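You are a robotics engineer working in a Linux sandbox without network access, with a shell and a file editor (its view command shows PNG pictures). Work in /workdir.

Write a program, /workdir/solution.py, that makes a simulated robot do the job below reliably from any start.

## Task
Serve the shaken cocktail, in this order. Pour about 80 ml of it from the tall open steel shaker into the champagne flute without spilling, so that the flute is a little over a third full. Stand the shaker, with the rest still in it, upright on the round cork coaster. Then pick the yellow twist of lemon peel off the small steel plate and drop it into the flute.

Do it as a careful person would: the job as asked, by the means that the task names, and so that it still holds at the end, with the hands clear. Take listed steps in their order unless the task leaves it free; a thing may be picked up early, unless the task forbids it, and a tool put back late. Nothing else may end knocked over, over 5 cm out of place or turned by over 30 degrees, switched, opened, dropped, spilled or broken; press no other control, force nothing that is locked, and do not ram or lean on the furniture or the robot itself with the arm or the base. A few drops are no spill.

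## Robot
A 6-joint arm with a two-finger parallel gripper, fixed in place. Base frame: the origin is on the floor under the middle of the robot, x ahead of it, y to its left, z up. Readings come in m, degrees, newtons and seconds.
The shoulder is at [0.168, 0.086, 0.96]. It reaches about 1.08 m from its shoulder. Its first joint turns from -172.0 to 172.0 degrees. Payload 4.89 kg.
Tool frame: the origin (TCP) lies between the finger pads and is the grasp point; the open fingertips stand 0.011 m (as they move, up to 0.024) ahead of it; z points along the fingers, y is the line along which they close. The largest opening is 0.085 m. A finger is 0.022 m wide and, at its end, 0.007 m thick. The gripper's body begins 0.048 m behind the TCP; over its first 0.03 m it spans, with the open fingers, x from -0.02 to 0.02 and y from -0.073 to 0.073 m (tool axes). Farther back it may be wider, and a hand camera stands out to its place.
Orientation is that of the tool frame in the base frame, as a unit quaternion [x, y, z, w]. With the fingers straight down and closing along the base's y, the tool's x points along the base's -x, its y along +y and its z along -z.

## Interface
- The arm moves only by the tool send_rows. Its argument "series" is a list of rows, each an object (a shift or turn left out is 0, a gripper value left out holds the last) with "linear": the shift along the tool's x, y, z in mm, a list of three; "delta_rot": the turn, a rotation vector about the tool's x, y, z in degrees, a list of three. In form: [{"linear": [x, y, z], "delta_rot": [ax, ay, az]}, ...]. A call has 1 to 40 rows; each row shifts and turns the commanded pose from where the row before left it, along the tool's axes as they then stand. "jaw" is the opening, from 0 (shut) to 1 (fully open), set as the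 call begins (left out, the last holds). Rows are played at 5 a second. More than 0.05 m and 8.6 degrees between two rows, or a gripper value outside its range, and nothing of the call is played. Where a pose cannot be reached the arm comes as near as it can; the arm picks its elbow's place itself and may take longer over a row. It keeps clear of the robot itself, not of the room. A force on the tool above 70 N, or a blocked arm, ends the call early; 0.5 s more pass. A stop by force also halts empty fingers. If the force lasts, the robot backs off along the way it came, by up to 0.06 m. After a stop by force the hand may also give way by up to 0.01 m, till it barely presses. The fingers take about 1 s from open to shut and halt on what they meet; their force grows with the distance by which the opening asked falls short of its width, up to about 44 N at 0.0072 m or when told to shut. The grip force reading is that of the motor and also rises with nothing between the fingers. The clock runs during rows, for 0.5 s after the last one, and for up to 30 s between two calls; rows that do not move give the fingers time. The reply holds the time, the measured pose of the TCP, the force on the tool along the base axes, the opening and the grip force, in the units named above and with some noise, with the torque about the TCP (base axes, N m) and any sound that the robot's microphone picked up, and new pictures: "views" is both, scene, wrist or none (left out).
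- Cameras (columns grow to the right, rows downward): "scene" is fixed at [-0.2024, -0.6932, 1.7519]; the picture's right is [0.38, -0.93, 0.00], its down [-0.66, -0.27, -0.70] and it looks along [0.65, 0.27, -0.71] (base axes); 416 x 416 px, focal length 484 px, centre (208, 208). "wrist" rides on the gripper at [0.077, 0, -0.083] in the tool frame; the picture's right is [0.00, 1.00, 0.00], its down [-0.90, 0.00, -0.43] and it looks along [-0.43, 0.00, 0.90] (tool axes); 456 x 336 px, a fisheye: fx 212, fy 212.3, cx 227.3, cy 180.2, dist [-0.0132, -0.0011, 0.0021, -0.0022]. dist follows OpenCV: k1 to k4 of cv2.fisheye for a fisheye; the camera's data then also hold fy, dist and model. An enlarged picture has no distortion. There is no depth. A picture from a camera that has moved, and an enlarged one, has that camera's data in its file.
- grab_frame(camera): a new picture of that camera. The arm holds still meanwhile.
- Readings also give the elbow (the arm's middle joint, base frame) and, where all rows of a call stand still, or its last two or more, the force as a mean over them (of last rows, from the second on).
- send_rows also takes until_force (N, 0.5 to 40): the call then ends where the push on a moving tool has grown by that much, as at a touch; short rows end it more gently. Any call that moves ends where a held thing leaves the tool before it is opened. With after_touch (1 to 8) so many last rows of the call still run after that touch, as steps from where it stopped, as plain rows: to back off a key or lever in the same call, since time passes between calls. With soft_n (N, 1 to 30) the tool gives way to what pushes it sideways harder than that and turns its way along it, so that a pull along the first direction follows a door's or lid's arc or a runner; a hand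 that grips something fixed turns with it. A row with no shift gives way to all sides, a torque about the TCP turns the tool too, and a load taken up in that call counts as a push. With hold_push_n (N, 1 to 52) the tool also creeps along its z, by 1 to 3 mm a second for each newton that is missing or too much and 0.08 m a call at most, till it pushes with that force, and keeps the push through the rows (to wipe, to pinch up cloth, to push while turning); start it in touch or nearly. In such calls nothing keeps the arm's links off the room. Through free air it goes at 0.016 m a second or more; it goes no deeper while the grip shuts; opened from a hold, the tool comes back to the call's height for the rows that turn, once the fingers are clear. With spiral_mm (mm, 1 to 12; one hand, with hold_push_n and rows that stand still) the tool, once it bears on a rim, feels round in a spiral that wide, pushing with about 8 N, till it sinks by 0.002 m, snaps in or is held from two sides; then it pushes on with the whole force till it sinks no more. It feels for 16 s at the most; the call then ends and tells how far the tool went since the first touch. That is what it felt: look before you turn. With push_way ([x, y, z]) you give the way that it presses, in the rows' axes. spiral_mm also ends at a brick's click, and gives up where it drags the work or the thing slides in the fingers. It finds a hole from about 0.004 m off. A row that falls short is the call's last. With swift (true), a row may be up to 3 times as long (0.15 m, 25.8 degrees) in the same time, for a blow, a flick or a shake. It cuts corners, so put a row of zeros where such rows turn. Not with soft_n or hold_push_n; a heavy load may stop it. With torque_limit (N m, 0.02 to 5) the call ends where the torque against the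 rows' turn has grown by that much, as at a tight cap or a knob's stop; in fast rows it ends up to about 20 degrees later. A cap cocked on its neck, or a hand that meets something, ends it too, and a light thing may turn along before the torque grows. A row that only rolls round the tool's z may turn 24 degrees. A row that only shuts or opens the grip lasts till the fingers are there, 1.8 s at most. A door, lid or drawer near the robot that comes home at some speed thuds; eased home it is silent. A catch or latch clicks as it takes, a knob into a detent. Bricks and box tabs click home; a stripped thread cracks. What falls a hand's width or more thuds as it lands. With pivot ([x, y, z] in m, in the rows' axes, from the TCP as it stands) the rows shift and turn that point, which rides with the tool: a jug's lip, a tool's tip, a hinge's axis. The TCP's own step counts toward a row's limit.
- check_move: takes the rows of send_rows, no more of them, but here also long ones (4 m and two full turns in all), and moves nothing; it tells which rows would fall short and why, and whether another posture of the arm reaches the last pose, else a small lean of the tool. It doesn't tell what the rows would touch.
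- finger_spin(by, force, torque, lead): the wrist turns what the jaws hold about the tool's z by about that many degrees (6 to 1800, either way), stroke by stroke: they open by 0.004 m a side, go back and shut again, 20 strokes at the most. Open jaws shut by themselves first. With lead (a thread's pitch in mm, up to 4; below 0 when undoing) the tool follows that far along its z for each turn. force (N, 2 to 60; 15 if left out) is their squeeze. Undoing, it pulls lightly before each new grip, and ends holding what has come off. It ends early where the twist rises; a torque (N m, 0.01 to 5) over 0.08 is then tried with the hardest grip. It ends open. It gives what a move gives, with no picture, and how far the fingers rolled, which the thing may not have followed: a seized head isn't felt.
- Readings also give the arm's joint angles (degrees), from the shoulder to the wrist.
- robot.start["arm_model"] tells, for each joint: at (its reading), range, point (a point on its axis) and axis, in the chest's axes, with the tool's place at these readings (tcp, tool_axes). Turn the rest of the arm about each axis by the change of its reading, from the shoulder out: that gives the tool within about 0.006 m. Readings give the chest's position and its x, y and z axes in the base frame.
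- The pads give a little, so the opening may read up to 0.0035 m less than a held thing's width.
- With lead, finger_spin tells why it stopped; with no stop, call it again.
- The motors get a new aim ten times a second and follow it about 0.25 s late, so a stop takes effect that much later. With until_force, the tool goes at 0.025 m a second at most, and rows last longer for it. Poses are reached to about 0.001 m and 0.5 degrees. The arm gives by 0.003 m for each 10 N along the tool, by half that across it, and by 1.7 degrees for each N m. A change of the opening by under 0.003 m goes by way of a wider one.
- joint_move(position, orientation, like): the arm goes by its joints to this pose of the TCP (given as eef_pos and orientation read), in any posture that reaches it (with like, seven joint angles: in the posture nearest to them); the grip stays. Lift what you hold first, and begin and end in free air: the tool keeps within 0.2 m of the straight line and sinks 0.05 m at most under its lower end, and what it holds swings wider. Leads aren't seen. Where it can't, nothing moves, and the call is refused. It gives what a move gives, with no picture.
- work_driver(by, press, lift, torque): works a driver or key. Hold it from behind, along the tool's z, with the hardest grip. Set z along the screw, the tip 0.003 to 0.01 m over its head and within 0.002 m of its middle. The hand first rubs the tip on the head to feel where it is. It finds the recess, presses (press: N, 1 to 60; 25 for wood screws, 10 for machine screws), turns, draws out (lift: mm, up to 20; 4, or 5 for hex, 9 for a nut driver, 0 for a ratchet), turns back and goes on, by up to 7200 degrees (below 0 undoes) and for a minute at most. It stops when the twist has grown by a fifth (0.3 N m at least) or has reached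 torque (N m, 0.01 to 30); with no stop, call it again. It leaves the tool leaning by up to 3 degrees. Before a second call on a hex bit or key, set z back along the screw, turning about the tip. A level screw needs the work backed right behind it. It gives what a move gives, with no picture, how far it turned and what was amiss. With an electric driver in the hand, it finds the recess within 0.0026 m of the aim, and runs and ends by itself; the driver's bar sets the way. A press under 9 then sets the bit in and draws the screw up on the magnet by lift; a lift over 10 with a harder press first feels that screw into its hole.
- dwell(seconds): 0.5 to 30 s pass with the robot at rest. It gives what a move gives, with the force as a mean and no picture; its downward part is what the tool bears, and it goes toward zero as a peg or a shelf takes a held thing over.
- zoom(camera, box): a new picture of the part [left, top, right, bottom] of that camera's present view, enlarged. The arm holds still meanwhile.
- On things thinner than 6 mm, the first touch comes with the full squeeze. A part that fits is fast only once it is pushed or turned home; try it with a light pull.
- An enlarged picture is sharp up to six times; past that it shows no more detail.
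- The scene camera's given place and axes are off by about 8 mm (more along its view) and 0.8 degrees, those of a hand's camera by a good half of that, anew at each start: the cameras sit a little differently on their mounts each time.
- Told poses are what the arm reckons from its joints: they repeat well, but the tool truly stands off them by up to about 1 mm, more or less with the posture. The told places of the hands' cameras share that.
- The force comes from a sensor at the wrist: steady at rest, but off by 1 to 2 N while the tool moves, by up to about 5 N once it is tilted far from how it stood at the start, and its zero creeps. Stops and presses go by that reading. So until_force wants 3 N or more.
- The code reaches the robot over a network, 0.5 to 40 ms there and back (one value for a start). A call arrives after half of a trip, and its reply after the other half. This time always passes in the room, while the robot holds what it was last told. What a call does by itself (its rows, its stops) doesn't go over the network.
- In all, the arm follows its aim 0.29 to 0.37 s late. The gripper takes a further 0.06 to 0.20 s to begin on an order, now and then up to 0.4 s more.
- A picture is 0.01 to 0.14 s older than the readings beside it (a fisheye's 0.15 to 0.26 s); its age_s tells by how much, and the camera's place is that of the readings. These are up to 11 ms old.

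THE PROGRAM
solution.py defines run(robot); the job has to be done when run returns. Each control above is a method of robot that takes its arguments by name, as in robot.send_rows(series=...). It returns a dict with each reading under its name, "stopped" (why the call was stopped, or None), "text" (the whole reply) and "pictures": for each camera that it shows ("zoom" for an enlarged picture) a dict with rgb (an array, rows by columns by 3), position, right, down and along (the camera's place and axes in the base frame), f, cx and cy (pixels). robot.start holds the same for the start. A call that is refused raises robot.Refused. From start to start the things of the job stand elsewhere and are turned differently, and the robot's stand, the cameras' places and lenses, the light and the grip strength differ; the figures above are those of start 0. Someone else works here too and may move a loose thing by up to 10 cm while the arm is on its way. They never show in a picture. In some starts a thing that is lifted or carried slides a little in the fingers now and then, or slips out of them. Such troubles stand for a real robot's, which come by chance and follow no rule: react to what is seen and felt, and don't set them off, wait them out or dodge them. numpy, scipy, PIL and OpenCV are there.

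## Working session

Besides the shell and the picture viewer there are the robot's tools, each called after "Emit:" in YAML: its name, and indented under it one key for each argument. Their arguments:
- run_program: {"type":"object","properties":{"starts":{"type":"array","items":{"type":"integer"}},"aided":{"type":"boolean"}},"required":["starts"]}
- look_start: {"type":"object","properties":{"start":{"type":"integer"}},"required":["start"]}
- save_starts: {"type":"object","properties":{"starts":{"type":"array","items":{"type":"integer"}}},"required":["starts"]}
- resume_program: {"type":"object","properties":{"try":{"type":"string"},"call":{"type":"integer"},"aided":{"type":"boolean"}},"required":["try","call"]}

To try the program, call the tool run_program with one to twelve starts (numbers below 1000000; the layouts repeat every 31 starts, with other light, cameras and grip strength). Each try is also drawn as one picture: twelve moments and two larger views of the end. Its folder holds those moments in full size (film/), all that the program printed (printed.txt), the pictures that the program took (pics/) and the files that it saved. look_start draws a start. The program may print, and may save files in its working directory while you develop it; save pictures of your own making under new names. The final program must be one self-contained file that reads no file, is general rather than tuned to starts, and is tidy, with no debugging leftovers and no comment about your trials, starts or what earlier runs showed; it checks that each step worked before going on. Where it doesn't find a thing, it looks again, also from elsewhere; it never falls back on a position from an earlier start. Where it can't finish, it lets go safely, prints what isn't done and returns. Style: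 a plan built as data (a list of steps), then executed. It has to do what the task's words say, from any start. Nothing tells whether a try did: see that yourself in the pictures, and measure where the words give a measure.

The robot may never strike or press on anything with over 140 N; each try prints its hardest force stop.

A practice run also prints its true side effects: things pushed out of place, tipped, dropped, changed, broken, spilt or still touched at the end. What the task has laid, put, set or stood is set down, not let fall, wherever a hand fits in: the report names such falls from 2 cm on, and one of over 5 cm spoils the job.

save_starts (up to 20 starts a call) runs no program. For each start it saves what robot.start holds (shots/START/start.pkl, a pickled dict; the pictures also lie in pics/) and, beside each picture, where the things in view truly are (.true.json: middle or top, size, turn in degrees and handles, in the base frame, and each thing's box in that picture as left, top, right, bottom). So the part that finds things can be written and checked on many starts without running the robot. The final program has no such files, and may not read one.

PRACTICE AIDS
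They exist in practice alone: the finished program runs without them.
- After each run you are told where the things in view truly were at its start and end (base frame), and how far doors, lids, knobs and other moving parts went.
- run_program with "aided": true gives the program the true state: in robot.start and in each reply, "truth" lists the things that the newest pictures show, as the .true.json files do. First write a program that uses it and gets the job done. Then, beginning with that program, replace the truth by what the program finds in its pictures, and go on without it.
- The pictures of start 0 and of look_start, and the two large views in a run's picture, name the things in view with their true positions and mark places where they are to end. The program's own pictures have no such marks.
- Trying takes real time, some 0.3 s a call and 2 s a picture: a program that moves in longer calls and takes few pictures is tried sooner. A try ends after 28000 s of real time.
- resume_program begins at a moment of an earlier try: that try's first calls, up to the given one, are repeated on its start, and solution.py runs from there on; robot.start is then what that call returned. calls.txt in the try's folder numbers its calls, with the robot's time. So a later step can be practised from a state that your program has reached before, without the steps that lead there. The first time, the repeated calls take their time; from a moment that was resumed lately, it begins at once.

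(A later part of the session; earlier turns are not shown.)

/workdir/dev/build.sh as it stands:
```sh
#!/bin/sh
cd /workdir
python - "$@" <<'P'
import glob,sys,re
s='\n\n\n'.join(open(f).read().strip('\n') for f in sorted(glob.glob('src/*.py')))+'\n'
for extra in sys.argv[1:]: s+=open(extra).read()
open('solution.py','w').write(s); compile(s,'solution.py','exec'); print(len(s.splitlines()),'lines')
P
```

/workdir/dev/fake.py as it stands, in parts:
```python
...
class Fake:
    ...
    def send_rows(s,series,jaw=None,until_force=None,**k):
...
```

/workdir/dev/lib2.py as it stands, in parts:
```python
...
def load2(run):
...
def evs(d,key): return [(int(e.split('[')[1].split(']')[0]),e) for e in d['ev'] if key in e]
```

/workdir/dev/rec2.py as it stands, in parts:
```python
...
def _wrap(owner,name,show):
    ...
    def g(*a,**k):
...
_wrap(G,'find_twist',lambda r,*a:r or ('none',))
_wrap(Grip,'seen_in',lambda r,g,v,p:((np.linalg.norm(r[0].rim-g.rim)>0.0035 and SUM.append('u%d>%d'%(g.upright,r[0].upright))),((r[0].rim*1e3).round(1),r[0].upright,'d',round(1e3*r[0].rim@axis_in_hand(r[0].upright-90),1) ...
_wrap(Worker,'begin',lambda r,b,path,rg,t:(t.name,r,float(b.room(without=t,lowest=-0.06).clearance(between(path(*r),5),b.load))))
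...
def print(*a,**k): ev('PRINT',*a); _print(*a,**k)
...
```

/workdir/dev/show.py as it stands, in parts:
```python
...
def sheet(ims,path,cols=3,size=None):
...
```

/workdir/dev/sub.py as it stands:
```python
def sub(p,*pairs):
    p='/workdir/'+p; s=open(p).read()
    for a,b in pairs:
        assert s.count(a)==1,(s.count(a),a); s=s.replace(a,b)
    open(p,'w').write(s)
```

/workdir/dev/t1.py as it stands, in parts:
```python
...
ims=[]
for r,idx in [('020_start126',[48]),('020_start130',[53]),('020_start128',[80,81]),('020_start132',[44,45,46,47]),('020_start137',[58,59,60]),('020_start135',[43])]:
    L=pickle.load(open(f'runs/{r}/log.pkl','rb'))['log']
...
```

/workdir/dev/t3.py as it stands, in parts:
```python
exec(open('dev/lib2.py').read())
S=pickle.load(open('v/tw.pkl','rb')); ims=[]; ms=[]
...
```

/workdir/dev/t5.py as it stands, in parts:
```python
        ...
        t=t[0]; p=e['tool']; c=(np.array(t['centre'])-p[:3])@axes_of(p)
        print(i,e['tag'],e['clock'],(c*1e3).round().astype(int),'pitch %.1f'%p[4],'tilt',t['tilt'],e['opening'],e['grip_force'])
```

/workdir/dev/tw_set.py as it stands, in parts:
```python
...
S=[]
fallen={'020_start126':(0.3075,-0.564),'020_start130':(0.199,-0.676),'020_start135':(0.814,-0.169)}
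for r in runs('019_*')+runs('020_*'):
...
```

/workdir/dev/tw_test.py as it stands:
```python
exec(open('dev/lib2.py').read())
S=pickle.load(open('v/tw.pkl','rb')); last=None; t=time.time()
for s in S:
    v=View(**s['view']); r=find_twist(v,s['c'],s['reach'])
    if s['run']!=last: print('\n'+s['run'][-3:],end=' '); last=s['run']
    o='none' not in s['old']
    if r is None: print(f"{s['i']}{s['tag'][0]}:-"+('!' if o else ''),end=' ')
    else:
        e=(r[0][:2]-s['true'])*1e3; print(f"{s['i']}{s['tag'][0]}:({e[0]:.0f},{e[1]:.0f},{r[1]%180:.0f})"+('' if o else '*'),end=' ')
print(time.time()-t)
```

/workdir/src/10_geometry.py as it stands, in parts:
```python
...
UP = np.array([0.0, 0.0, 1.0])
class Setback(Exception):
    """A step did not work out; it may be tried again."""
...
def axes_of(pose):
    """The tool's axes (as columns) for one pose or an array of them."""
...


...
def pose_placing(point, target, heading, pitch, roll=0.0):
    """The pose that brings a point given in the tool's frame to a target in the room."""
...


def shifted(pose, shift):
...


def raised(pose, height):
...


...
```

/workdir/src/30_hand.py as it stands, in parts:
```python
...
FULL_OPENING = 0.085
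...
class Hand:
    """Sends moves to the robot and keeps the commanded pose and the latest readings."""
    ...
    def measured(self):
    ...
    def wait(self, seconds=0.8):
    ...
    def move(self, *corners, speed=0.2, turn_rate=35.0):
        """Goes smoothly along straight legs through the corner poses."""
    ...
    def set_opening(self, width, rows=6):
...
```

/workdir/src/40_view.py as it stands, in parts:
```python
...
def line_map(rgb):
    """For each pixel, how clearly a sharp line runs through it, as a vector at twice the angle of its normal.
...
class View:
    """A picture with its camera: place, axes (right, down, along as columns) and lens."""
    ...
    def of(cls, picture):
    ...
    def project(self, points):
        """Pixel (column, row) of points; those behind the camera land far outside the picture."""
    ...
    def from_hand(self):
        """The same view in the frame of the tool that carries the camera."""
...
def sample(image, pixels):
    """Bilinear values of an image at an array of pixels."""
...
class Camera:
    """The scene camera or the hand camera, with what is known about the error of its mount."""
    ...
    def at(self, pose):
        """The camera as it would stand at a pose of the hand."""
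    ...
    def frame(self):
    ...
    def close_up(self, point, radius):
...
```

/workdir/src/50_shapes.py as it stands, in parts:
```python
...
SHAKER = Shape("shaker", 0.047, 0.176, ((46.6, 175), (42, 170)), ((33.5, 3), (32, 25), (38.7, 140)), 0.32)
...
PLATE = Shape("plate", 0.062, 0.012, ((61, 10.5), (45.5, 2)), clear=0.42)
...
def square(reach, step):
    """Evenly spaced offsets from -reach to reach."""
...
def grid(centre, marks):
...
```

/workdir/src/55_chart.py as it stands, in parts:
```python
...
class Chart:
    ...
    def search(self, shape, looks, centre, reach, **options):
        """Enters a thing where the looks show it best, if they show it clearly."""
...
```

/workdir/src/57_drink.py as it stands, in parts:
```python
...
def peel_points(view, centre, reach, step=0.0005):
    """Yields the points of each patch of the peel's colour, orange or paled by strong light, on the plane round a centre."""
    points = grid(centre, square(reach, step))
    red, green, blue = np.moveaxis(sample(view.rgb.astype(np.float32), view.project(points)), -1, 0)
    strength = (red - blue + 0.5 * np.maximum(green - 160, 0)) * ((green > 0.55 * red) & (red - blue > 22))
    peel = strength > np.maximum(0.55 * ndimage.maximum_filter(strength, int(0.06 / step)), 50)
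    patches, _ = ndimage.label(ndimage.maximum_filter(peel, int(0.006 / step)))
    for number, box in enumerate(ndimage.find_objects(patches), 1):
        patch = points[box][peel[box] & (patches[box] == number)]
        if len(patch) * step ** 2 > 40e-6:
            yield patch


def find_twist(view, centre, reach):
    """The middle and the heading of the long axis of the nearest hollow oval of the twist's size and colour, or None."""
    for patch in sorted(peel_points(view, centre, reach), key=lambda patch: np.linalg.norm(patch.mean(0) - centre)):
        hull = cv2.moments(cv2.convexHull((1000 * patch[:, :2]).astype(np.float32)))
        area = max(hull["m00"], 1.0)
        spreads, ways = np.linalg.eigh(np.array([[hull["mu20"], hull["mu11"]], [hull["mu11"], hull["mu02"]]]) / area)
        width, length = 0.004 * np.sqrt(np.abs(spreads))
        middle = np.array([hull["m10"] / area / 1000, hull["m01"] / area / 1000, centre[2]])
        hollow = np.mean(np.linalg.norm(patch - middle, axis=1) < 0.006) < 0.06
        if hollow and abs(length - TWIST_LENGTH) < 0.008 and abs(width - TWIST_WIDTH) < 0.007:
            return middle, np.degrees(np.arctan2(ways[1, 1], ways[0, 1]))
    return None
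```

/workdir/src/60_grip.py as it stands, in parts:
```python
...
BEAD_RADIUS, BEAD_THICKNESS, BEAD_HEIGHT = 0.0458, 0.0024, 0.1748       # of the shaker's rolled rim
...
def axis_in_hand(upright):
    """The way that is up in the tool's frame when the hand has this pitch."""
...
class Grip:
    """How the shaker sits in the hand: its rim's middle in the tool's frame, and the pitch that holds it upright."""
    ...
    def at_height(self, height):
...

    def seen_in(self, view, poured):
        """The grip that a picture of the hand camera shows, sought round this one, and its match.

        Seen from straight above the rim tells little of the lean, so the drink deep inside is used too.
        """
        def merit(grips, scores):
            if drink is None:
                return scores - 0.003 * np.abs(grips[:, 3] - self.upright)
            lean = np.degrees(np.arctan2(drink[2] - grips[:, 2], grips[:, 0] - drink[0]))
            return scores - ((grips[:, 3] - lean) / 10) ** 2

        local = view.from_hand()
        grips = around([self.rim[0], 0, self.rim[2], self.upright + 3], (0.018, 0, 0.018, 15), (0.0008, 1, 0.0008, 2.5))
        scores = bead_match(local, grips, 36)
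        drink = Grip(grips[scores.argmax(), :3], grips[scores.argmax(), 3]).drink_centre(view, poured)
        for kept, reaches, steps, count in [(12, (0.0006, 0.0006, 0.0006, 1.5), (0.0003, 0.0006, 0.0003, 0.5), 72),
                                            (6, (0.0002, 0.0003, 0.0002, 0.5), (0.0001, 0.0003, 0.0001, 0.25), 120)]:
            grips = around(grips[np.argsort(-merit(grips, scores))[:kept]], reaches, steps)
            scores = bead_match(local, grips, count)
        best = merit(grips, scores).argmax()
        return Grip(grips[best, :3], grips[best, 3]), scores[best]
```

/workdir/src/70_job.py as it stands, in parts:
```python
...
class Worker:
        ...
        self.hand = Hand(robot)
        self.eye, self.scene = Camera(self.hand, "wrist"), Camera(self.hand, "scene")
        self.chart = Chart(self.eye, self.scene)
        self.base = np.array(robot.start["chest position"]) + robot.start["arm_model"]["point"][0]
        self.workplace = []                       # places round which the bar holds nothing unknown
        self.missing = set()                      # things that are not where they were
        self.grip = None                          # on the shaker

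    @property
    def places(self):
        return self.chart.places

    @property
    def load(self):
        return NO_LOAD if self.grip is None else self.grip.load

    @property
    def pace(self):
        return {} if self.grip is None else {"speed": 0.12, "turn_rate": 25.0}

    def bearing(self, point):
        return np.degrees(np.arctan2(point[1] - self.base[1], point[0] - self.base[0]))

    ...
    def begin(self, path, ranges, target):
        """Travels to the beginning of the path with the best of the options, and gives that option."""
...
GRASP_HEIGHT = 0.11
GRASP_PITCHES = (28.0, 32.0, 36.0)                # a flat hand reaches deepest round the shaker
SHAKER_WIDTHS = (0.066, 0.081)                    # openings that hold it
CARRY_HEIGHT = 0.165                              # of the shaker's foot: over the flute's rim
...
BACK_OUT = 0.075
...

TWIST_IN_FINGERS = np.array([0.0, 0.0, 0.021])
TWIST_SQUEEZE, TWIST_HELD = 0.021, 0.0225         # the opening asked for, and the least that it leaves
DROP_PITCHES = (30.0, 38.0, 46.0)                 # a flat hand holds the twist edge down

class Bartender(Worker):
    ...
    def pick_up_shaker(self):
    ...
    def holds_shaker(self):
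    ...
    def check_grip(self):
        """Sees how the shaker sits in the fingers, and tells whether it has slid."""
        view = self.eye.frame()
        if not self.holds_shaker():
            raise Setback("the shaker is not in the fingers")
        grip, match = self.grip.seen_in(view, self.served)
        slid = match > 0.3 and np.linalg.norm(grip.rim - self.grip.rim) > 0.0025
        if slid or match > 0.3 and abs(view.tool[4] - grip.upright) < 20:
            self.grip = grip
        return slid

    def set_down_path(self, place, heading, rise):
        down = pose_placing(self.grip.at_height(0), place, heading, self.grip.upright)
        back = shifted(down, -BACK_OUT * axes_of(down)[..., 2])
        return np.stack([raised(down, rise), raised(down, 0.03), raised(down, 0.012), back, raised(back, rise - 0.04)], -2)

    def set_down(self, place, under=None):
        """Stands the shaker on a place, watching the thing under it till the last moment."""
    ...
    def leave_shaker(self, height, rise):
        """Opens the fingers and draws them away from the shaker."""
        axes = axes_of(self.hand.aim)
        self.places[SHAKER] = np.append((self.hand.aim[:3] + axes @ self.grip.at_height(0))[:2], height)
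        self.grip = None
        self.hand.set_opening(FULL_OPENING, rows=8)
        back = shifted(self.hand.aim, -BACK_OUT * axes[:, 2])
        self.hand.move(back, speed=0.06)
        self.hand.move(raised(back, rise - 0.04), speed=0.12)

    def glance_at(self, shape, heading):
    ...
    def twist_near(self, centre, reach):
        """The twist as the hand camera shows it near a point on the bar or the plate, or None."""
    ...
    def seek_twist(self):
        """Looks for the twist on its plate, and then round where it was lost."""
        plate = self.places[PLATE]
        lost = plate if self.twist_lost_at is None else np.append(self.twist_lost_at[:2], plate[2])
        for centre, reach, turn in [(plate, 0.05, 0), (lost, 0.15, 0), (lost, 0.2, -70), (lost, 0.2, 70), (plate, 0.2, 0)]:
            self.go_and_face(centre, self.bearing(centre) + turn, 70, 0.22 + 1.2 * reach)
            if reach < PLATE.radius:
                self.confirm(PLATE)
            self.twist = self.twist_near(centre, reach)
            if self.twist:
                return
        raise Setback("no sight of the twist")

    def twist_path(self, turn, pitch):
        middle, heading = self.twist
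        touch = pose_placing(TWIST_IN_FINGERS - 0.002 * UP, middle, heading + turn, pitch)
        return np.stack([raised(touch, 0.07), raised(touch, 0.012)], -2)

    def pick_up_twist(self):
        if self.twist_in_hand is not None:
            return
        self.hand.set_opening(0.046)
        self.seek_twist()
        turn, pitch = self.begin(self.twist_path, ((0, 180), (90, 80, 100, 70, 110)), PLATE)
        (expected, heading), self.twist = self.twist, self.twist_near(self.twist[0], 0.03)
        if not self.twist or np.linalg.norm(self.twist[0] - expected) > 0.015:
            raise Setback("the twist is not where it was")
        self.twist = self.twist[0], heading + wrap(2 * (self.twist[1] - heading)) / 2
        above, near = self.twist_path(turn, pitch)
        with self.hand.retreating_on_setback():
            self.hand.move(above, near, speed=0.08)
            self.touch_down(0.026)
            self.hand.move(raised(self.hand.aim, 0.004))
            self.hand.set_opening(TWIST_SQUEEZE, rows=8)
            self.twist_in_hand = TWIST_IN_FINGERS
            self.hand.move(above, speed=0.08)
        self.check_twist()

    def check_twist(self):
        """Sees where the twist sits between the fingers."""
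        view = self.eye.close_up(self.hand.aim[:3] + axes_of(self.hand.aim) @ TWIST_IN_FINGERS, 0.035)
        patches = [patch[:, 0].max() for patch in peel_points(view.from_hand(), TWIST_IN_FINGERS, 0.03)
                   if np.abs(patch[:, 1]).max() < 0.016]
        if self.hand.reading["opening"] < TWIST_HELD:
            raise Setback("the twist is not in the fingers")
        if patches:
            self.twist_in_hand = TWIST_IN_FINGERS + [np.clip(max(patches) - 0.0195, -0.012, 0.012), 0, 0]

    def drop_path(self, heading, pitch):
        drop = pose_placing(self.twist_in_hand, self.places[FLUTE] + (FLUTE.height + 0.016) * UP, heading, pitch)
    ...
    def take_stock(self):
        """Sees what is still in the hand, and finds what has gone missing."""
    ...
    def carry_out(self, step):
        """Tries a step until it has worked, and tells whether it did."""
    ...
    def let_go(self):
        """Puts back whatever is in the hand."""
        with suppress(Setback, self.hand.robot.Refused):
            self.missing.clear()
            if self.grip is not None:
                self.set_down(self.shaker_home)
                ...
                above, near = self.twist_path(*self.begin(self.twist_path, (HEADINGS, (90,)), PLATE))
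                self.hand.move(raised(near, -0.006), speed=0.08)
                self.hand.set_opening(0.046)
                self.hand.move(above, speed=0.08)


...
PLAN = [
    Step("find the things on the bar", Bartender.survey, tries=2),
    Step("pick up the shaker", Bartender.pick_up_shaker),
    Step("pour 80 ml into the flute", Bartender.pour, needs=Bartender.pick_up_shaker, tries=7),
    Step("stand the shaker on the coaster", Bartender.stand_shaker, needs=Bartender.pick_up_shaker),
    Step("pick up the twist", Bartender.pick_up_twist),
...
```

View /workdir/v/s.png

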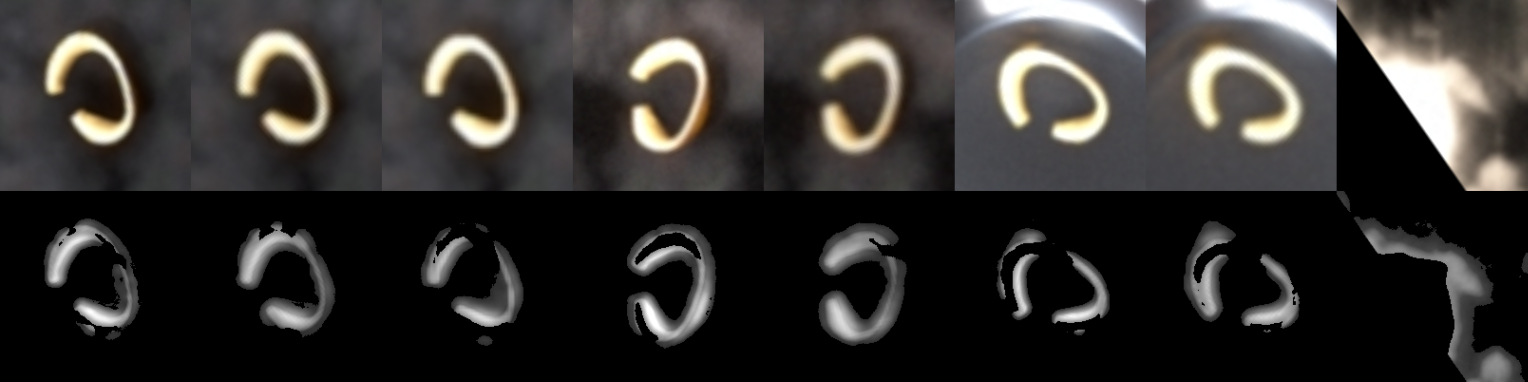

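```bash
cd /workdir; python - <<'E'
exec(open('dev/sub.py').read())
sub('src/57_drink.py',
('''    strength = (red - blue + 0.5 * np.maximum(green - 160, 0)) * ((green > 0.55 * red) & (red - blue > 22))
    peel = strength > np.maximum(0.55 * ndimage.maximum_filter(strength, int(0.06 / step)), 50)''',
'''    strength = (red - 0.4 * blue) * ((green > 0.55 * red) & (ndimage.maximum_filter(red - blue, 7) > 25))
    peel = strength > np.maximum(0.6 * ndimage.maximum_filter(strength, int(0.04 / step)), 70)'''),
("ndimage.maximum_filter(peel, int(0.006 / step))","ndimage.maximum_filter(peel, int(0.003 / step))"),
('''        hollow = np.mean(np.linalg.norm(patch - middle, axis=1) < 0.006) < 0.06
        if hollow and abs(length''','''        x, y, _ = (patch - middle).T
        hollow = np.mean(np.hypot(x, y) < 0.006) < 0.06
        curled = len(np.unique(np.arctan2(y, x) // np.radians(15))) >= 19
        if hollow and curled and abs(length'''))
E
OMP_NUM_THREADS=1 python dev/tw_test.py
```

```text
124 40p:(0,-2,176) 41p:(2,-2,174) 47d:- 48d:- 
127 42p:(-1,-1,177) 43p:(2,-1,174) 45p:(-9,-5,37) 46p:(-9,-4,32) 52d:- 53d:- 
125 39p:(0,-1,178) 40p:(2,-1,175) 46d:- 47d:- 
126 43p:(-0,-1,175) 44p:(2,-1,174) 47d:- 48d:(-211,95,178) 50d:- 51d:(-210,95,178) 53d:- 54d:(-210,95,177) 56d:- 57d:(-210,94,178)* 58d:(-211,95,178)* 59d:(-211,94,178) 
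128 75p:(2,-2,178) 76p:(2,-2,174) 79d:- 80d:- 81d:- 82d:- 83d:- 85d:- 86d:- 87d:- 88d:- 89d:- 91d:- 92d:- 93d:- 94d:- 95d:- 97d:- 98d:- 99d:- 100d:- 101d:- 
129 39p:(-1,-1,177) 40p:(1,-1,174) 46d:- 47d:- 
130 48p:(-0,-1,178) 49p:(1,-1,176) 52d:- 53d:(-269,-18,140) 55d:- 56d:(-269,-17,140) 58d:- 59d:(-269,-17,141) 61d:- 62d:(-269,-17,140) 
131 54p:(1,-2,41) 55p:(1,-1,39) 61d:- 62d:- 
132 39p:(-1,-1,175) 40p:(2,-1,175) 43d:- 44d:(-139,-83,25)* 45d:(-139,-83,27)* 46d:- 47d:(-137,-83,29)* 49d:- 50d:(-138,-83,26)* 51d:(-139,-83,24)* 52d:(-137,-83,27)* 53d:(-137,-83,30)* 55d:- 56d:(-139,-84,25)* 57d:(-138,-83,26)* 58d:- 59d:(-137,-83,29)* 61d:- 62d:(-138,-83,25)* 63d:(-139,-83,26)* 64d:- 65d:(-137,-82,30)* 
133 41p:(-0,-1,180) 42p:(1,-1,177) 44p:(-0,-2,179) 45p:(1,-2,176) 47p:(-0,-2,179) 48p:(1,-2,175) 50p:(0,-2,179) 51p:(1,-3,175) 53p:(-0,-3,178) 54p:(1,-3,175) 
134 41p:(0,-2,179) 42p:(1,-1,174) 48d:- 49d:- 
135 39p:(2,-1,41) 40p:(2,-0,39) 42p:(-19,3,60)* 43p:- 44p:- 45p:- 46p:- 48p:(-18,2,60)* 49p:- 50p:- 51p:- 52p:- 54p:(-18,2,60)* 55p:(-18,2,58)* 56p:- 57p:- 58p:- 60p:(-18,3,60)* 61p:(-18,2,59)* 62p:- 63p:- 64p:(-19,2,59)* 
136 41p:(-1,-0,176) 42p:(3,-1,174) 48d:- 49d:- 
137 53p:(-0,-1,176) 54p:(3,-1,175) 57d:- 58d:(-135,-51,172)* 59d:(-137,-52,171)* 60d:(-136,-51,173)* 61d:(-135,-52,171)* 63d:- 64d:(-136,-52,173)* 65d:(-136,-51,171)* 66d:(-136,-51,171)* 67d:(-134,-52,170)* 69d:- 70d:(-136,-51,172)* 71d:(-137,-52,171)* 72d:(-135,-51,172)* 73d:(-134,-52,171)* 75d:- 76d:(-136,-51,172)* 77d:(-137,-52,171)* 78d:(-136,-51,172)* 79d:(-134,-52,171)* 19.174540042877197
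```

```bash
cd /workdir; cp -r src old/src_1630; python - <<'E'
exec(open('dev/sub.py').read())
sub('src/60_grip.py',
('''    def seen_in(self, view, poured):
        """The grip that a picture of the hand camera shows, sought round this one, and its match.
''','''    def seen_in(self, view, poured):
        """The grip that a picture of the hand camera shows, or None; the shaker may have sunk far since this one."""
        for sunk, tipped in [(0.0, 0), (0.03, 6), (0.055, 6)]:
            grip, match = Grip(self.at_height(BEAD_HEIGHT - sunk), self.upright - tipped).refined(view, poured)
            if match > 0.33:
                return grip
        return None

    def refined(self, view, poured):
        """The grip near this one that suits a picture best, and its match.
'''))
E
cat > dev/t4.py <<'E'
exec(open('dev/lib2.py').read())
V,d=load2('020_start128'); g=Grip(np.array([0.0588,0,-0.0286]),27.75)
def show(lab,g,v):
    t=time.time(); r=g.seen_in(v,0)
    if r is None: print(lab,None); return g
    print(lab,(r.rim*1e3).round(1),r.upright,'d %.1f h %.1f'%(1e3*r.rim@axis_in_hand(r.upright-90),1e3*(BEAD_HEIGHT-r.rim@axis_in_hand(r.upright))),'m %.2f'%r.refined(v,0)[1],'pitch %.1f'%v.tool[4],'%.1fs'%(time.time()-t)); return r
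for i in (23,24,26,28,29,31,33,35,37,39): g=show(i,g,V[i])
V2,d2=load2('020_start126'); g=Grip(np.array([0.0552,0,-0.0283]),30.25)
for i in (19,20,22): g=show(i,g,V2[i])
class R: start=d['start']
h=Hand(R); cam=Camera(h,'wrist'); cam.error=d['log'][23]['err']
for n,p,tilt in [('068',36,6),('088',28,1),('108',32,7),('128',36,9)]:
    im=cv2.imread(f'runs/022_start128/pics/{n}_wrist.png')[:,:,::-1].copy()
    v=replace(cam.at(np.array([.39,-.45,1.13,-95,p,0])),rgb=im,lines=line_map(im)); show(f'{n} tilt {tilt}',Grip(0.0648*axis_in_hand(p)+(p-28)*0.0009*UP,p),v)
E
OMP_NUM_THREADS=1 python dev/t4.py
```

```text
23 [24.   0.  -6.2] 27.0 d 5.4 h 150.6 m 0.47 pitch 28.0 7.7s
24 [26.4 -0.3 -5.8] 38.5 d 11.9 h 150.5 m 0.48 pitch 57.7 5.7s
26 [25.2 -0.3 -6.9] 41.75 d 11.6 h 151.4 m 0.47 pitch 95.5 5.5s
28 [25.4 -0.3 -6.9] 41.5 d 11.7 h 151.2 m 0.47 pitch 99.5 4.8s
29 [25.1 -0.3 -6.8] 42.75 d 12.1 h 151.7 m 0.46 pitch 104.5 4.2s
31 [25.3 -0.3 -6.8] 42.75 d 12.2 h 151.6 m 0.48 pitch 107.3 4.8s
33 [25.3 -0.3 -6.6] 42.75 d 12.3 h 151.7 m 0.50 pitch 110.2 5.1s
35 [27.3 -0.3 -5.7] 36.75 d 11.7 h 149.5 m 0.50 pitch 113.2 4.3s
37 [27.   0.  -5.6] 36.75 d 11.6 h 149.8 m 0.49 pitch 116.2 5.1s
39 [28.  -0.3 -6.6] 41.25 d 13.5 h 149.4 m 0.50 pitch 57.9 3.5s
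19 [30.8  0.6 -9.8] 23.0 d 3.0 h 142.7 m 0.48 pitch 28.2 7.4s
20 [ 33.7   0.  -10.4] 24.5 d 4.5 h 139.8 m 0.51 pitch 60.1 3.8s
22 [ 39.7   0.3 -12.8] 35.75 d 12.8 h 135.1 m 0.49 pitch 87.5 3.7s
068 tilt 6 [23.8  0.  -1.9] 32.0 d 11.0 h 153.6 m 0.45 pitch 36.0 5.4s
088 tilt 1 [ 58.    0.  -28.7] 27.5 d 1.4 h 110.1 m 0.52 pitch 28.0 3.8s
108 tilt 7 [31.4  0.  -7.5] 26.5 d 7.3 h 143.4 m 0.44 pitch 32.0 9.4s
128 tilt 9 [ 33.6   0.3 -12.1] 29.75 d 6.2 h 139.6 m 0.44 pitch 36.0 5.6s
```

```bash
cd /workdir; python - <<'E'
exec(open('dev/sub.py').read())
sub('src/60_grip.py',
('''    @property
    def loose(self):''','''    @property
    def height(self):
        """How far up the shaker the fingers are."""
        return BEAD_HEIGHT - self.rim @ axis_in_hand(self.upright)

    @property
    def loose(self):'''))
sub('src/70_job.py',
('''        view = self.eye.frame()
        if not self.holds_shaker():
            raise Setback("the shaker is not in the fingers")
        grip, match = self.grip.seen_in(view, self.served)
        slid = match > 0.3 and np.linalg.norm(grip.rim - self.grip.rim) > 0.0025
        if slid or match > 0.3 and abs(view.tool[4] - grip.upright) < 20:
            self.grip = grip
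        return slid
''','''        view = self.eye.frame()
        grip = self.grip.seen_in(view, self.served) if self.holds_shaker() else None
        if grip is None:
            raise Setback("no sight of the shaker in the fingers")
        slid = np.linalg.norm(grip.rim - self.grip.rim) > 0.0025
        if slid or abs(view.tool[4] - grip.upright) < 20:
            self.grip = grip
        return slid

    def way_out(self, pose, rise):
        """The way of the open fingers off the standing shaker, keeping well under its rim."""
        low = raised(pose, -max(self.grip.height - GRASP_HEIGHT, 0))
        back = shifted(low, -BACK_OUT * axes_of(pose)[..., 2])
        return [low, back, raised(back, rise - 0.04)]
'''),
('''        back = shifted(down, -BACK_OUT * axes_of(down)[..., 2])
        return np.stack([raised(down, rise), raised(down, 0.03), raised(down, 0.012), back, raised(back, rise - 0.04)], -2)
''','''        return np.stack([raised(down, rise), raised(down, 0.03), raised(down, 0.012), *self.way_out(down, rise)], -2)
'''),
('''        axes = axes_of(self.hand.aim)
        self.places[SHAKER] = np.append((self.hand.aim[:3] + axes @ self.grip.at_height(0))[:2], height)
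        self.grip = None
        self.hand.set_opening(FULL_OPENING, rows=8)
        back = shifted(self.hand.aim, -BACK_OUT * axes[:, 2])
        self.hand.move(back, speed=0.06)
        self.hand.move(raised(back, rise - 0.04), speed=0.12)
''','''        pose = self.hand.aim
        low, back, above = self.way_out(pose, rise)
        self.places[SHAKER] = np.append((pose[:3] + axes_of(pose) @ self.grip.at_height(0))[:2], height)
        self.grip = None
        self.hand.set_opening(FULL_OPENING, rows=8)
        self.hand.move(low, back, speed=0.05)
        self.hand.move(above, speed=0.12)
'''),
("SHAKER_WIDTHS = (0.066, 0.081) ","SHAKER_WIDTHS = (0.066, 0.084) "))
sub('dev/rec2.py',
("""_wrap(Grip,'seen_in',lambda r,g,v,p:((np.linalg.norm(r[0].rim-g.rim)>0.0035 and SUM.append('u%d>%d'%(g.upright,r[0].upright))),((r[0].rim*1e3).round(1),r[0].upright,'d',round(1e3*r[0].rim@axis_in_hand(r[0].upright-90),1),r[1],'pitch',v.tool[4],'open',_H[0].reading['opening'],np.array(_H[0].reading['wrist_force'])))[1])""",
"""_M=[0]
_wrap(Grip,'refined',lambda r,*a:_M.append(r[1]))
_wrap(Grip,'seen_in',lambda r,g,v,p:('none',_M[-3:]) if r is None else ((np.linalg.norm(r.rim-g.rim)>0.0035 and SUM.append('u%d>%d/h%d'%(g.upright,r.upright,r.height*1e3))),((r.rim*1e3).round(1),r.upright,'d',round(1e3*r.rim@axis_in_hand(r.upright-90),1),_M[-1],'h',round(r.height*1e3),'pitch',v.tool[4],'open',_H[0].reading['opening'],np.array(_H[0].reading['wrist_force'])))[1])"""))
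E
cat > dev/mkres.py <<'E'
# usage: mkres.py RUN body.py  -> dev/_res.py : a Bartender with that run's calibration, then body(b)
import sys,pickle,numpy as np,re
d=pickle.load(open(f'/workdir/runs/{sys.argv[1]}/log.pkl','rb'))
err={e['cam']:e['err'].tolist() for e in d['log']}
P={k:v.tolist() for k,v in d['places'].items()}
first=[e for e in d['ev'] if 'fit shaker' in e]
home=eval(re.search(r'shaker (\[.*?\])',first[0]).group(1)) if first else None
open('/workdir/dev/_res.py','w').write(f'''
def thing(robot,name):
    for cam in ('wrist','scene'):
        for t in robot.grab_frame(camera=cam)['truth']:
            if name in t['name']: return t
class Proxy:
    def __init__(s,r,start): s.r=r; s.start=start
    def __getattr__(s,k): return getattr(s.r,k)
HOME=np.array({home})
def _run(robot):
    st=dict(robot.send_rows(series=[{{}}]*4,views='both')); st['chest position']={d['start']['chest position']!r}; st['arm_model']={{'point':[{list(d['start']['arm_model']['point'][0])!r}]}}
    b=Bartender(Proxy(robot,st)); _H[0]=b.hand; _H.append(b); b.eye.error=np.array({err['wrist']}); b.scene.error=np.array({err['scene']}); b.chart.surface={float(d['surface'])}
    b.chart.places={{globals()[k.upper()]:np.array(v) for k,v in {P!r}.items()}}; b.workplace=list(b.places.values())+[HOME]
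    body(b,robot)
'''+open(sys.argv[2]).read())
E
cat > dev/b1.py <<'E'
def body(b,robot):
    b.places[SHAKER]=HOME.copy(); spot=np.array([0.42,-0.52,b.chart.surface])
    for k in range(6):
        b.pick_up_shaker(); t=thing(robot,'cocktail shaker'); g=b.grip
        b.set_down(spot); b.hand.wait(); t1=thing(robot,'cocktail shaker')
        print(k,'u',g.upright,'>',b.hand.aim[4].round(1),'h %.0f'%(g.height*1e3),'true u %.0f'%(t['tilt']),'| off',((np.array(t1['centre'])-spot)*1e3).round(),t1['tilt'],((b.places[SHAKER]-spot)*1e3).round())
        if t1['tilt']>3 or abs(t1['centre'][2]-1.008)>0.003: return
E
python dev/mkres.py 020_start128 dev/b1.py; dev/build.sh dev/rec2.py dev/_res.py
```

```text
1423 lines
```

Emit:
resume_program:
  try: "020_start128"
  call: 40
  aided: true

```text
start 128: the program ran to its end; ended at 117 s after 3 calls; force stops 0; side effects: none; picture: runs/026_start128/film.png
truly, at the start (base frame, m): cocktail shaker middle [0.388, -0.45, 1.008], turned 179.0 degrees; champagne flute middle [0.257, -0.693, 0.991], turned -99.0 degrees; coaster middle [0.54, -0.543, 0.923], turned -54.0 degrees; lemon twist middle [0.518, -0.709, 0.927], turned 0.0 degrees; Ivystill gin bottle middle [0.124, -0.478, 1.036], turned 6.0 degrees; jigger middle [0.331, -0.545, 0.958], turned 0.0 degrees
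truly, at the end (base frame, m): cocktail shaker middle [0.388, -0.45, 1.008], turned 179.0 degrees; champagne flute middle [0.257, -0.693, 0.991], turned -99.0 degrees; coaster middle [0.54, -0.543, 0.923], turned -54.0 degrees; lemon twist middle [0.518, -0.709, 0.927], turned 0.0 degrees; jigger middle [0.331, -0.545, 0.958], turned 0.0 degrees; Ivystill gin bottle middle [0.124, -0.478, 1.036], turned 6.0 degrees; ice cube middle [0.714, -0.479, 1.007], turned 154.0 degrees; ice cube middle [0.716, -0.524, 1.007], turned -151.0 degrees; ice cube middle [0.713, -0.495, 0.983], turned -179.0 degrees; ice cube middle [0.734, -0.461, 0.983], turned 121.0 degrees; ice cube middle [0.757, -0.452, 1.007], turned 92.0 degrees; ice cube middle [0.722, -0.523, 0.983], turned -117.0 degrees; ice cube middle [0.722, -0.52, 0.959], turned -151.0 degrees; ice cube middle [0.76, -0.5, 1.007], turned 30.0 degrees; ice cube middle [0.76, -0.5, 0.984], turned 0.0 degrees; ice cube middle [0.745, -0.542, 0.983], turned -75.0 degrees
Traceback (most recent call last):
  File "solution.py", line 1395, in run
    try: _run(robot)
         ~~~~^^^^^^^
  File "solution.py", line 1416, in _run
    body(b,robot)
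    ~~~~^^^^^^^^^
  File "solution.py", line 1420, in body
    b.pick_up_shaker(); t=thing(robot,'cocktail shaker'); g=b.grip
    ~~~~~~~~~~~~~~~~^^
  File "solution.py", line 1051, in pick_up_shaker
    option = self.begin(self.grasp_path, (HEADINGS, RISES, GRASP_PITCHES), SHAKER)
  File "solution.py", line 1364, in g
    r=f(*a,**k); s=show(r,*a,**k)
  File "solution.py", line 923, in begin
    for option in self.choices(path, ranges, target)[:24:2]:
                  ~~~~~~~~~~~~^^^^^^^^^^^^^^^^^^^^^^
  File "solution.py", line 913, in choices
    gaps = self.room(without=target, lowest=-0.06).clearance(between(paths, 5), self.load)
  File "solution.py", line 195, in clearance
    gap, slack = self.margins(paths, load)
                 ~~~~~~~~~~~~^^^^^^^^^^^^^
  File "solution.py", line 183, in margins
    away = np.min([np.hypot(x - place[0], y - place[1]) for place in self.known_places], 0)
                                              ~~~~~^^^
IndexError: index 1 is out of bounds for axis 0 with size 1
```

```bash
cd /workdir; sed -i "s/re.search(r'shaker (/re.search(r'fit shaker (/" dev/mkres.py; python - <<'E'
exec(open('dev/sub.py').read())
sub('src/70_job.py',
('''TWIST_IN_FINGERS = np.array([0.0, 0.0, 0.021])
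TWIST_SQUEEZE, TWIST_HELD = 0.021, 0.0225         # the opening asked for, and the least that it leaves
''','''TWIST_IN_FINGERS = np.array([0.0, 0.0, 0.0195])
ROUND_TWIST = 0.037                               # the opening with which the fingers go down round it
TWIST_HELD, TWIST_ROLLED = 0.003, 0.017           # openings: the least with it, the most with it flat between the pads
TWIST_GRASPS = [((0, 180), (90,)), ((0, 180, 25, -25, 155, 205), (90, 80, 100, 70, 110, 60))]      # turns, pitches
'''),
('''            self.twist = self.twist_near(centre, reach)
            if self.twist:
                return
''','''            self.twist = self.twist_near(centre, reach)
            if self.twist:
                self.workplace.append(self.twist[0])
                return
'''),
('''        middle, heading = self.twist
        touch = pose_placing(TWIST_IN_FINGERS - 0.002 * UP, middle, heading + turn, pitch)
        return np.stack([raised(touch, 0.07), raised(touch, 0.012)], -2)
''','''        middle, heading = self.twist
        to_low_corner = np.multiply.outer(np.sign(pitch - 90), [0.005, 0, 0])
        touch = pose_placing(TWIST_IN_FINGERS + to_low_corner, middle, heading + turn, pitch)
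        return np.stack([raised(touch, 0.07), raised(touch, 0.014)], -2)

    def go_over_twist(self):
        """Brings the fingers over the twist, straight down across its width if there is room for that."""
        for ranges in TWIST_GRASPS:
            with suppress(Setback):
                return self.begin(self.twist_path, ranges, PLATE)
        raise Setback("no room for the hand at the twist")
'''),
('''        self.hand.set_opening(0.046)
        self.seek_twist()
        turn, pitch = self.begin(self.twist_path, ((0, 180), (90, 80, 100, 70, 110)), PLATE)
''','''        self.hand.set_opening(ROUND_TWIST)
        self.seek_twist()
        turn, pitch = self.go_over_twist()
'''),
('''            self.hand.move(raised(self.hand.aim, 0.004))
            self.hand.set_opening(TWIST_SQUEEZE, rows=8)
''','''            self.hand.move(raised(self.hand.aim, 0.0005))
            self.hand.set_opening(0, rows=8)
'''),
('''        view = self.eye.close_up(self.hand.aim[:3] + axes_of(self.hand.aim) @ TWIST_IN_FINGERS, 0.035)
        patches = [patch[:, 0].max() for patch in peel_points(view.from_hand(), TWIST_IN_FINGERS, 0.03)
                   if np.abs(patch[:, 1]).max() < 0.016]
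        if self.hand.reading["opening"] < TWIST_HELD:
            raise Setback("the twist is not in the fingers")
        if patches:
            self.twist_in_hand = TWIST_IN_FINGERS + [np.clip(max(patches) - 0.0195, -0.012, 0.012), 0, 0]
''','''        view = self.eye.close_up(self.hand.aim[:3] + axes_of(self.hand.aim) @ TWIST_IN_FINGERS, 0.035)
        opening = self.hand.reading["opening"]
        if opening < TWIST_HELD:
            raise Setback("the twist is not in the fingers")
        usual = TWIST_IN_FINGERS - 0.012 * (opening < TWIST_ROLLED) * UP
        ends = [patch[:, 0].max() for patch in peel_points(view.from_hand(), usual, 0.03)
                if np.abs(patch[:, 1]).max() < opening / 2 + 0.004]
        self.twist_in_hand = usual + [np.clip(max(ends) - TWIST_SEEMS_TO_END, -0.012, 0.012) if ends else 0, 0, 0]
'''),
('''                self.hand.move(raised(near, -0.006), speed=0.08)
                self.hand.set_opening(0.046)
''','''                self.hand.move(raised(near, -0.008), speed=0.08)
                self.hand.set_opening(ROUND_TWIST)
'''),
('''DROP_PITCHES = (''','''TWIST_SEEMS_TO_END = 0.0205                       # so far from its middle, as the hand camera sees it between the fingers
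DROP_PITCHES = ('''))
E
python dev/mkres.py 020_start128 dev/b1.py; dev/build.sh dev/rec2.py dev/_res.py
```

```text
1436 lines
```

Emit:
resume_program:
  try: "020_start128"
  call: 40
  aided: true

```text
start 128: the program ran to its end; ended at 442 s after 182 calls; force stops 0; side effects: none; picture: runs/027_start128/film.png
truly, at the start (base frame, m): cocktail shaker middle [0.388, -0.45, 1.008], turned 179.0 degrees; champagne flute middle [0.257, -0.693, 0.991], turned -99.0 degrees; coaster middle [0.54, -0.543, 0.923], turned -54.0 degrees; lemon twist middle [0.518, -0.709, 0.927], turned 0.0 degrees; Ivystill gin bottle middle [0.124, -0.478, 1.036], turned 6.0 degrees; jigger middle [0.331, -0.545, 0.958], turned 0.0 degrees
truly, at the end (base frame, m): cocktail shaker middle [0.42, -0.517, 1.008], turned -132.0 degrees; champagne flute middle [0.257, -0.693, 0.991], turned -99.0 degrees; coaster middle [0.54, -0.543, 0.923], turned -54.0 degrees; lemon twist middle [0.518, -0.709, 0.927], turned 0.0 degrees; jigger middle [0.331, -0.545, 0.958], turned 0.0 degrees; ice cube middle [0.714, -0.479, 1.007], turned 154.0 degrees; ice cube middle [0.716, -0.524, 1.007], turned -151.0 degrees; ice cube middle [0.713, -0.495, 0.983], turned -179.0 degrees; ice cube middle [0.722, -0.523, 0.983], turned -117.0 degrees; ice cube middle [0.734, -0.461, 0.983], turned 121.0 degrees; ice cube middle [0.757, -0.452, 1.007], turned 92.0 degrees; Ivystill gin bottle middle [0.124, -0.478, 1.036], turned 6.0 degrees; ice cube middle [0.722, -0.52, 0.959], turned -151.0 degrees; ice cube middle [0.76, -0.5, 1.007], turned 30.0 degrees; ice cube middle [0.745, -0.542, 0.983], turned -75.0 degrees; garnish plate middle [0.52, -0.71, 0.926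], turned 0.0 degrees
0 u 22.0 > 22.0 h 145 true u 8 | off [ 0.  1. 88.] 0 [ 1. -0.  0.]
1 u 37.0 > 37.0 h 115 true u 0 | off [ 1.  1. 88.] 0 [0. 0. 0.]
2 u 37.5 > 37.7 h 115 true u 0 | off [ 3.  2. 88.] 0 [ 1. -1.  0.]
3 u 37.0 > 36.8 h 115 true u 0 | off [ 1.  1. 88.] 0 [-0. -1.  0.]
4 u 37.75 > 38.5 h 115 true u 0 | off [ 3.  4. 88.] 0 [-0.  1.  0.]
5 u 28.5 > 27.2 h 140 true u 10 | off [ 0.  3. 88.] 0 [ 0. -1.  0.]
u27>22/h144 u38>28/h140 u28>27/h141
```

```bash
cd /workdir; awk '$2>215 && $2<228' runs/020_start133/calls.txt | tr '\n' ';'; cat > dev/b2.py <<'E'
def body(b,robot):
    h=b.hand; keep=list(TWIST_GRASPS)
    def inhand():
        t=thing(robot,'twist'); m=h.measured()
        return ((np.array(t['centre'])-m[:3])@axes_of(m)*1e3).round().astype(int).tolist(),t['tilt'],h.reading['opening']
    for g in [None,((0,180),(80,)),((0,180),(100,)),((0,180),(70,)),((0,180),(60,)),((25,205),(90,)),((-25,155),(90,)),((-25,155),(70,)),((25,205),(70,))]:
        TWIST_GRASPS[:]=keep if g is None else [g]; out=[g]
        try:
            b.take_stock(); b.pick_up_twist(); out+=[h.aim[3:5].round(),inhand(),(b.twist_in_hand*1e3).round()]; top=h.aim
            h.move(*[shifted(top,s) for s in ([0,-0.02,0],[0.02,0,0.05],[0,-0.01,0],[0.01,0,0.05])*2],top); h.wait(); out.append(inhand())
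            b.let_go(); b.twist_in_hand=None
        except Setback as e: out.append(str(e)[:50])
        print(*out)
    TWIST_GRASPS[:]=keep
    for s in PLAN[-2:]: print(b.carry_out(s))
E
python dev/mkres.py 020_start133 dev/b2.py; dev/build.sh dev/rec2.py dev/_res.py
```

```text
101 216.4 s send_rows;102 217.7 s dwell;103 217.7 s zoom;104 217.8 s zoom;105 219.2 s dwell;106 221.6 s send_rows;107 221.9 s check_move;108 225.2 s send_rows;109 226.5 s dwell;110 226.5 s zoom;111 226.6 s zoom;112 226.9 s check_move;1444 lines
```

Emit:
resume_program:
  try: "020_start133"
  call: 105
  aided: true

```text
start 133: the program ran to its end; ended at 1012 s after 460 calls; force stops 0; side effects: none; picture: runs/028_start133/film.png
truly, at the start (base frame, m): cocktail shaker middle [0.075, -0.581, 1.008], turned 27.0 degrees; champagne flute middle [0.419, -0.365, 0.991], turned -34.0 degrees; coaster middle [0.549, -0.467, 0.923], turned 81.0 degrees; lemon twist middle [0.518, -0.609, 0.927], turned 0.0 degrees; Ivystill gin bottle middle [0.124, -0.378, 1.036], turned 6.0 degrees
truly, at the end (base frame, m): cocktail shaker middle [0.551, -0.47, 1.014], turned -104.0 degrees; champagne flute middle [0.419, -0.365, 0.991], turned -34.0 degrees; coaster middle [0.549, -0.467, 0.923], turned 80.0 degrees; lemon twist middle [0.486, -0.673, 0.929], turned 175.0 degrees; jigger middle [0.331, -0.445, 0.958], turned 0.0 degrees; garnish plate middle [0.516, -0.611, 0.926], turned 0.0 degrees; ice cube middle [0.716, -0.424, 1.007], turned -151.0 degrees; ice cube middle [0.714, -0.379, 1.007], turned 154.0 degrees; ice cube middle [0.713, -0.395, 0.983], turned -179.0 degrees; ice tongs middle [0.68, -0.588, 0.935], turned 88.0 degrees; ice cube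 middle [0.745, -0.442, 0.983], turned -75.0 degrees; ice cube middle [0.76, -0.4, 1.007], turned 30.0 degrees; ice cube middle [0.734, -0.361, 0.983], turned 121.0 degrees; ice cube middle [0.757, -0.352, 1.007], turned 92.0 degrees; ice cube middle [0.76, -0.4, 0.984], turned 0.0 degrees
truly, parts that move: grenadine pump slides from 0 (shut) to 13 (open) mm: -0 at the start, -0 to -0 on the way, -0 at the end
None [-7. 90.] ([-2, 0, 20], 1, 0.0242) [-2.  0. 20.] ([-3, 0, 19], 1, 0.0242)
((0, 180), (80,)) [132.  80.] ([-6, 1, 21], 1, 0.0242) [-6.  0. 20.] ([-5, 0, 20], 1, 0.0242)
((0, 180), (100,)) [-139.  100.] ([1, 1, 21], 2, 0.0242) [ 0.  0. 20.] ([2, 1, 21], 3, 0.0242)
((0, 180), (70,)) [48. 70.] ([-5, 0, 22], 3, 0.0242) [-3.  0. 20.] stopped in row 7: the held thing left the tool; th
((0, 180), (60,)) no sight of the twist
((25, 205), (90,)) no sight of the twist
((-25, 155), (90,)) no sight of the twist
((-25, 155), (70,)) no sight of the twist
((25, 205), (70,)) no sight of the twist
Could not pick up the twist: no sight of the twist
Could not pick up the twist: no sight of the twist
Could not pick up the twist: no sight of the twist
Could not pick up the twist: no sight of the twist
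Could not pick up the twist: no sight of the twist
False
Could not drop the twist into the flute: no sight of the twist
Could not drop the twist into the flute: no sight of the twist
Could not drop the twist into the flute: no sight of the twist
Could not drop the twist into the flute: the arm fell short of its pose
Could not drop the twist into the flute: no sight of the twist
False
```

```bash
cd /workdir; grep -E "find_twist|PRINT" runs/028_start133/ev.txt | sed -n 8,18p | cut -c1-120; grep -B6 "fell short" runs/028_start133/ev.txt | cut -c1-200; python - <<'E'
exec(open('dev/lib2.py').read())
d=pickle.load(open('runs/028_start133/log.pkl','rb')); I=[i for i,e in evs(d,'find_twist none')][:5]
ims=[d['log'][i]['pic']['rgb'] for i in I]; cr=[]
for i in I:
    v=View.of(d['log'][i]['pic']); cr.append(sample(v.rgb,v.project(grid(np.array([0.486,-0.673,0.927]),square(0.04,0.08/454)))))
sheet(ims+cr,'v/s.png',5,0.65); print([t for t in d['log'][I[1]]['truth'] if 'twist' in t['name']])
E
```

```text
340.7  [10] find_twist [0.5233, -0.6082, 0.927] -138.8472
369.6  [11] PRINT ((0, 180), (100,)) [-139.0, 100.0] ([1, 1, 21], 2, 0.0242) [0.0, 0.0, 20.0] ([2, 1, 21], 3, 0.0242)
385.7  [13] find_twist [0.5151, -0.617, 0.927] -139.1228
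392.6  [14] find_twist [0.5159, -0.6152, 0.927] 48.4005
409.4  [15] PRINT ((0, 180), (70,)) [48.0, 70.0] ([-5, 0, 22], 3, 0.0242) [-3.0, 0.0, 20.0] stopped in row 7: the held t
420.1  [17] find_twist none
424.4  [18] find_twist none
437.4  [19] find_twist none
447.8  [20] find_twist none
453.0  [21] find_twist none
453.0  [21] PRINT ((0, 180), (60,)) no sight of the twist
937.5 drop_twist [93] find_twist none
937.5 drop_twist [93] PRINT Could not drop the twist into the flute: no sight of the twist
945.3 drop_twist [94] fit plate [0.5171, -0.6113, 0.9215] [0.5, 0.3] 0.7309
945.3 drop_twist [95] find_twist none
949.6 drop_twist [96] find_twist none
962.4 drop_twist [97] find_twist none
971.6 drop_twist [97] PRINT Could not drop the twist into the flute: the arm fell short of its pose
[{'name': 'lemon twist', 'centre': [0.486, -0.673, 0.929], 'size': [0.035, 0.026, 0.009], 'yaw': 175.0, 'tilt': 34, 'foot_top_z': [0.914, 0.943]}]
```

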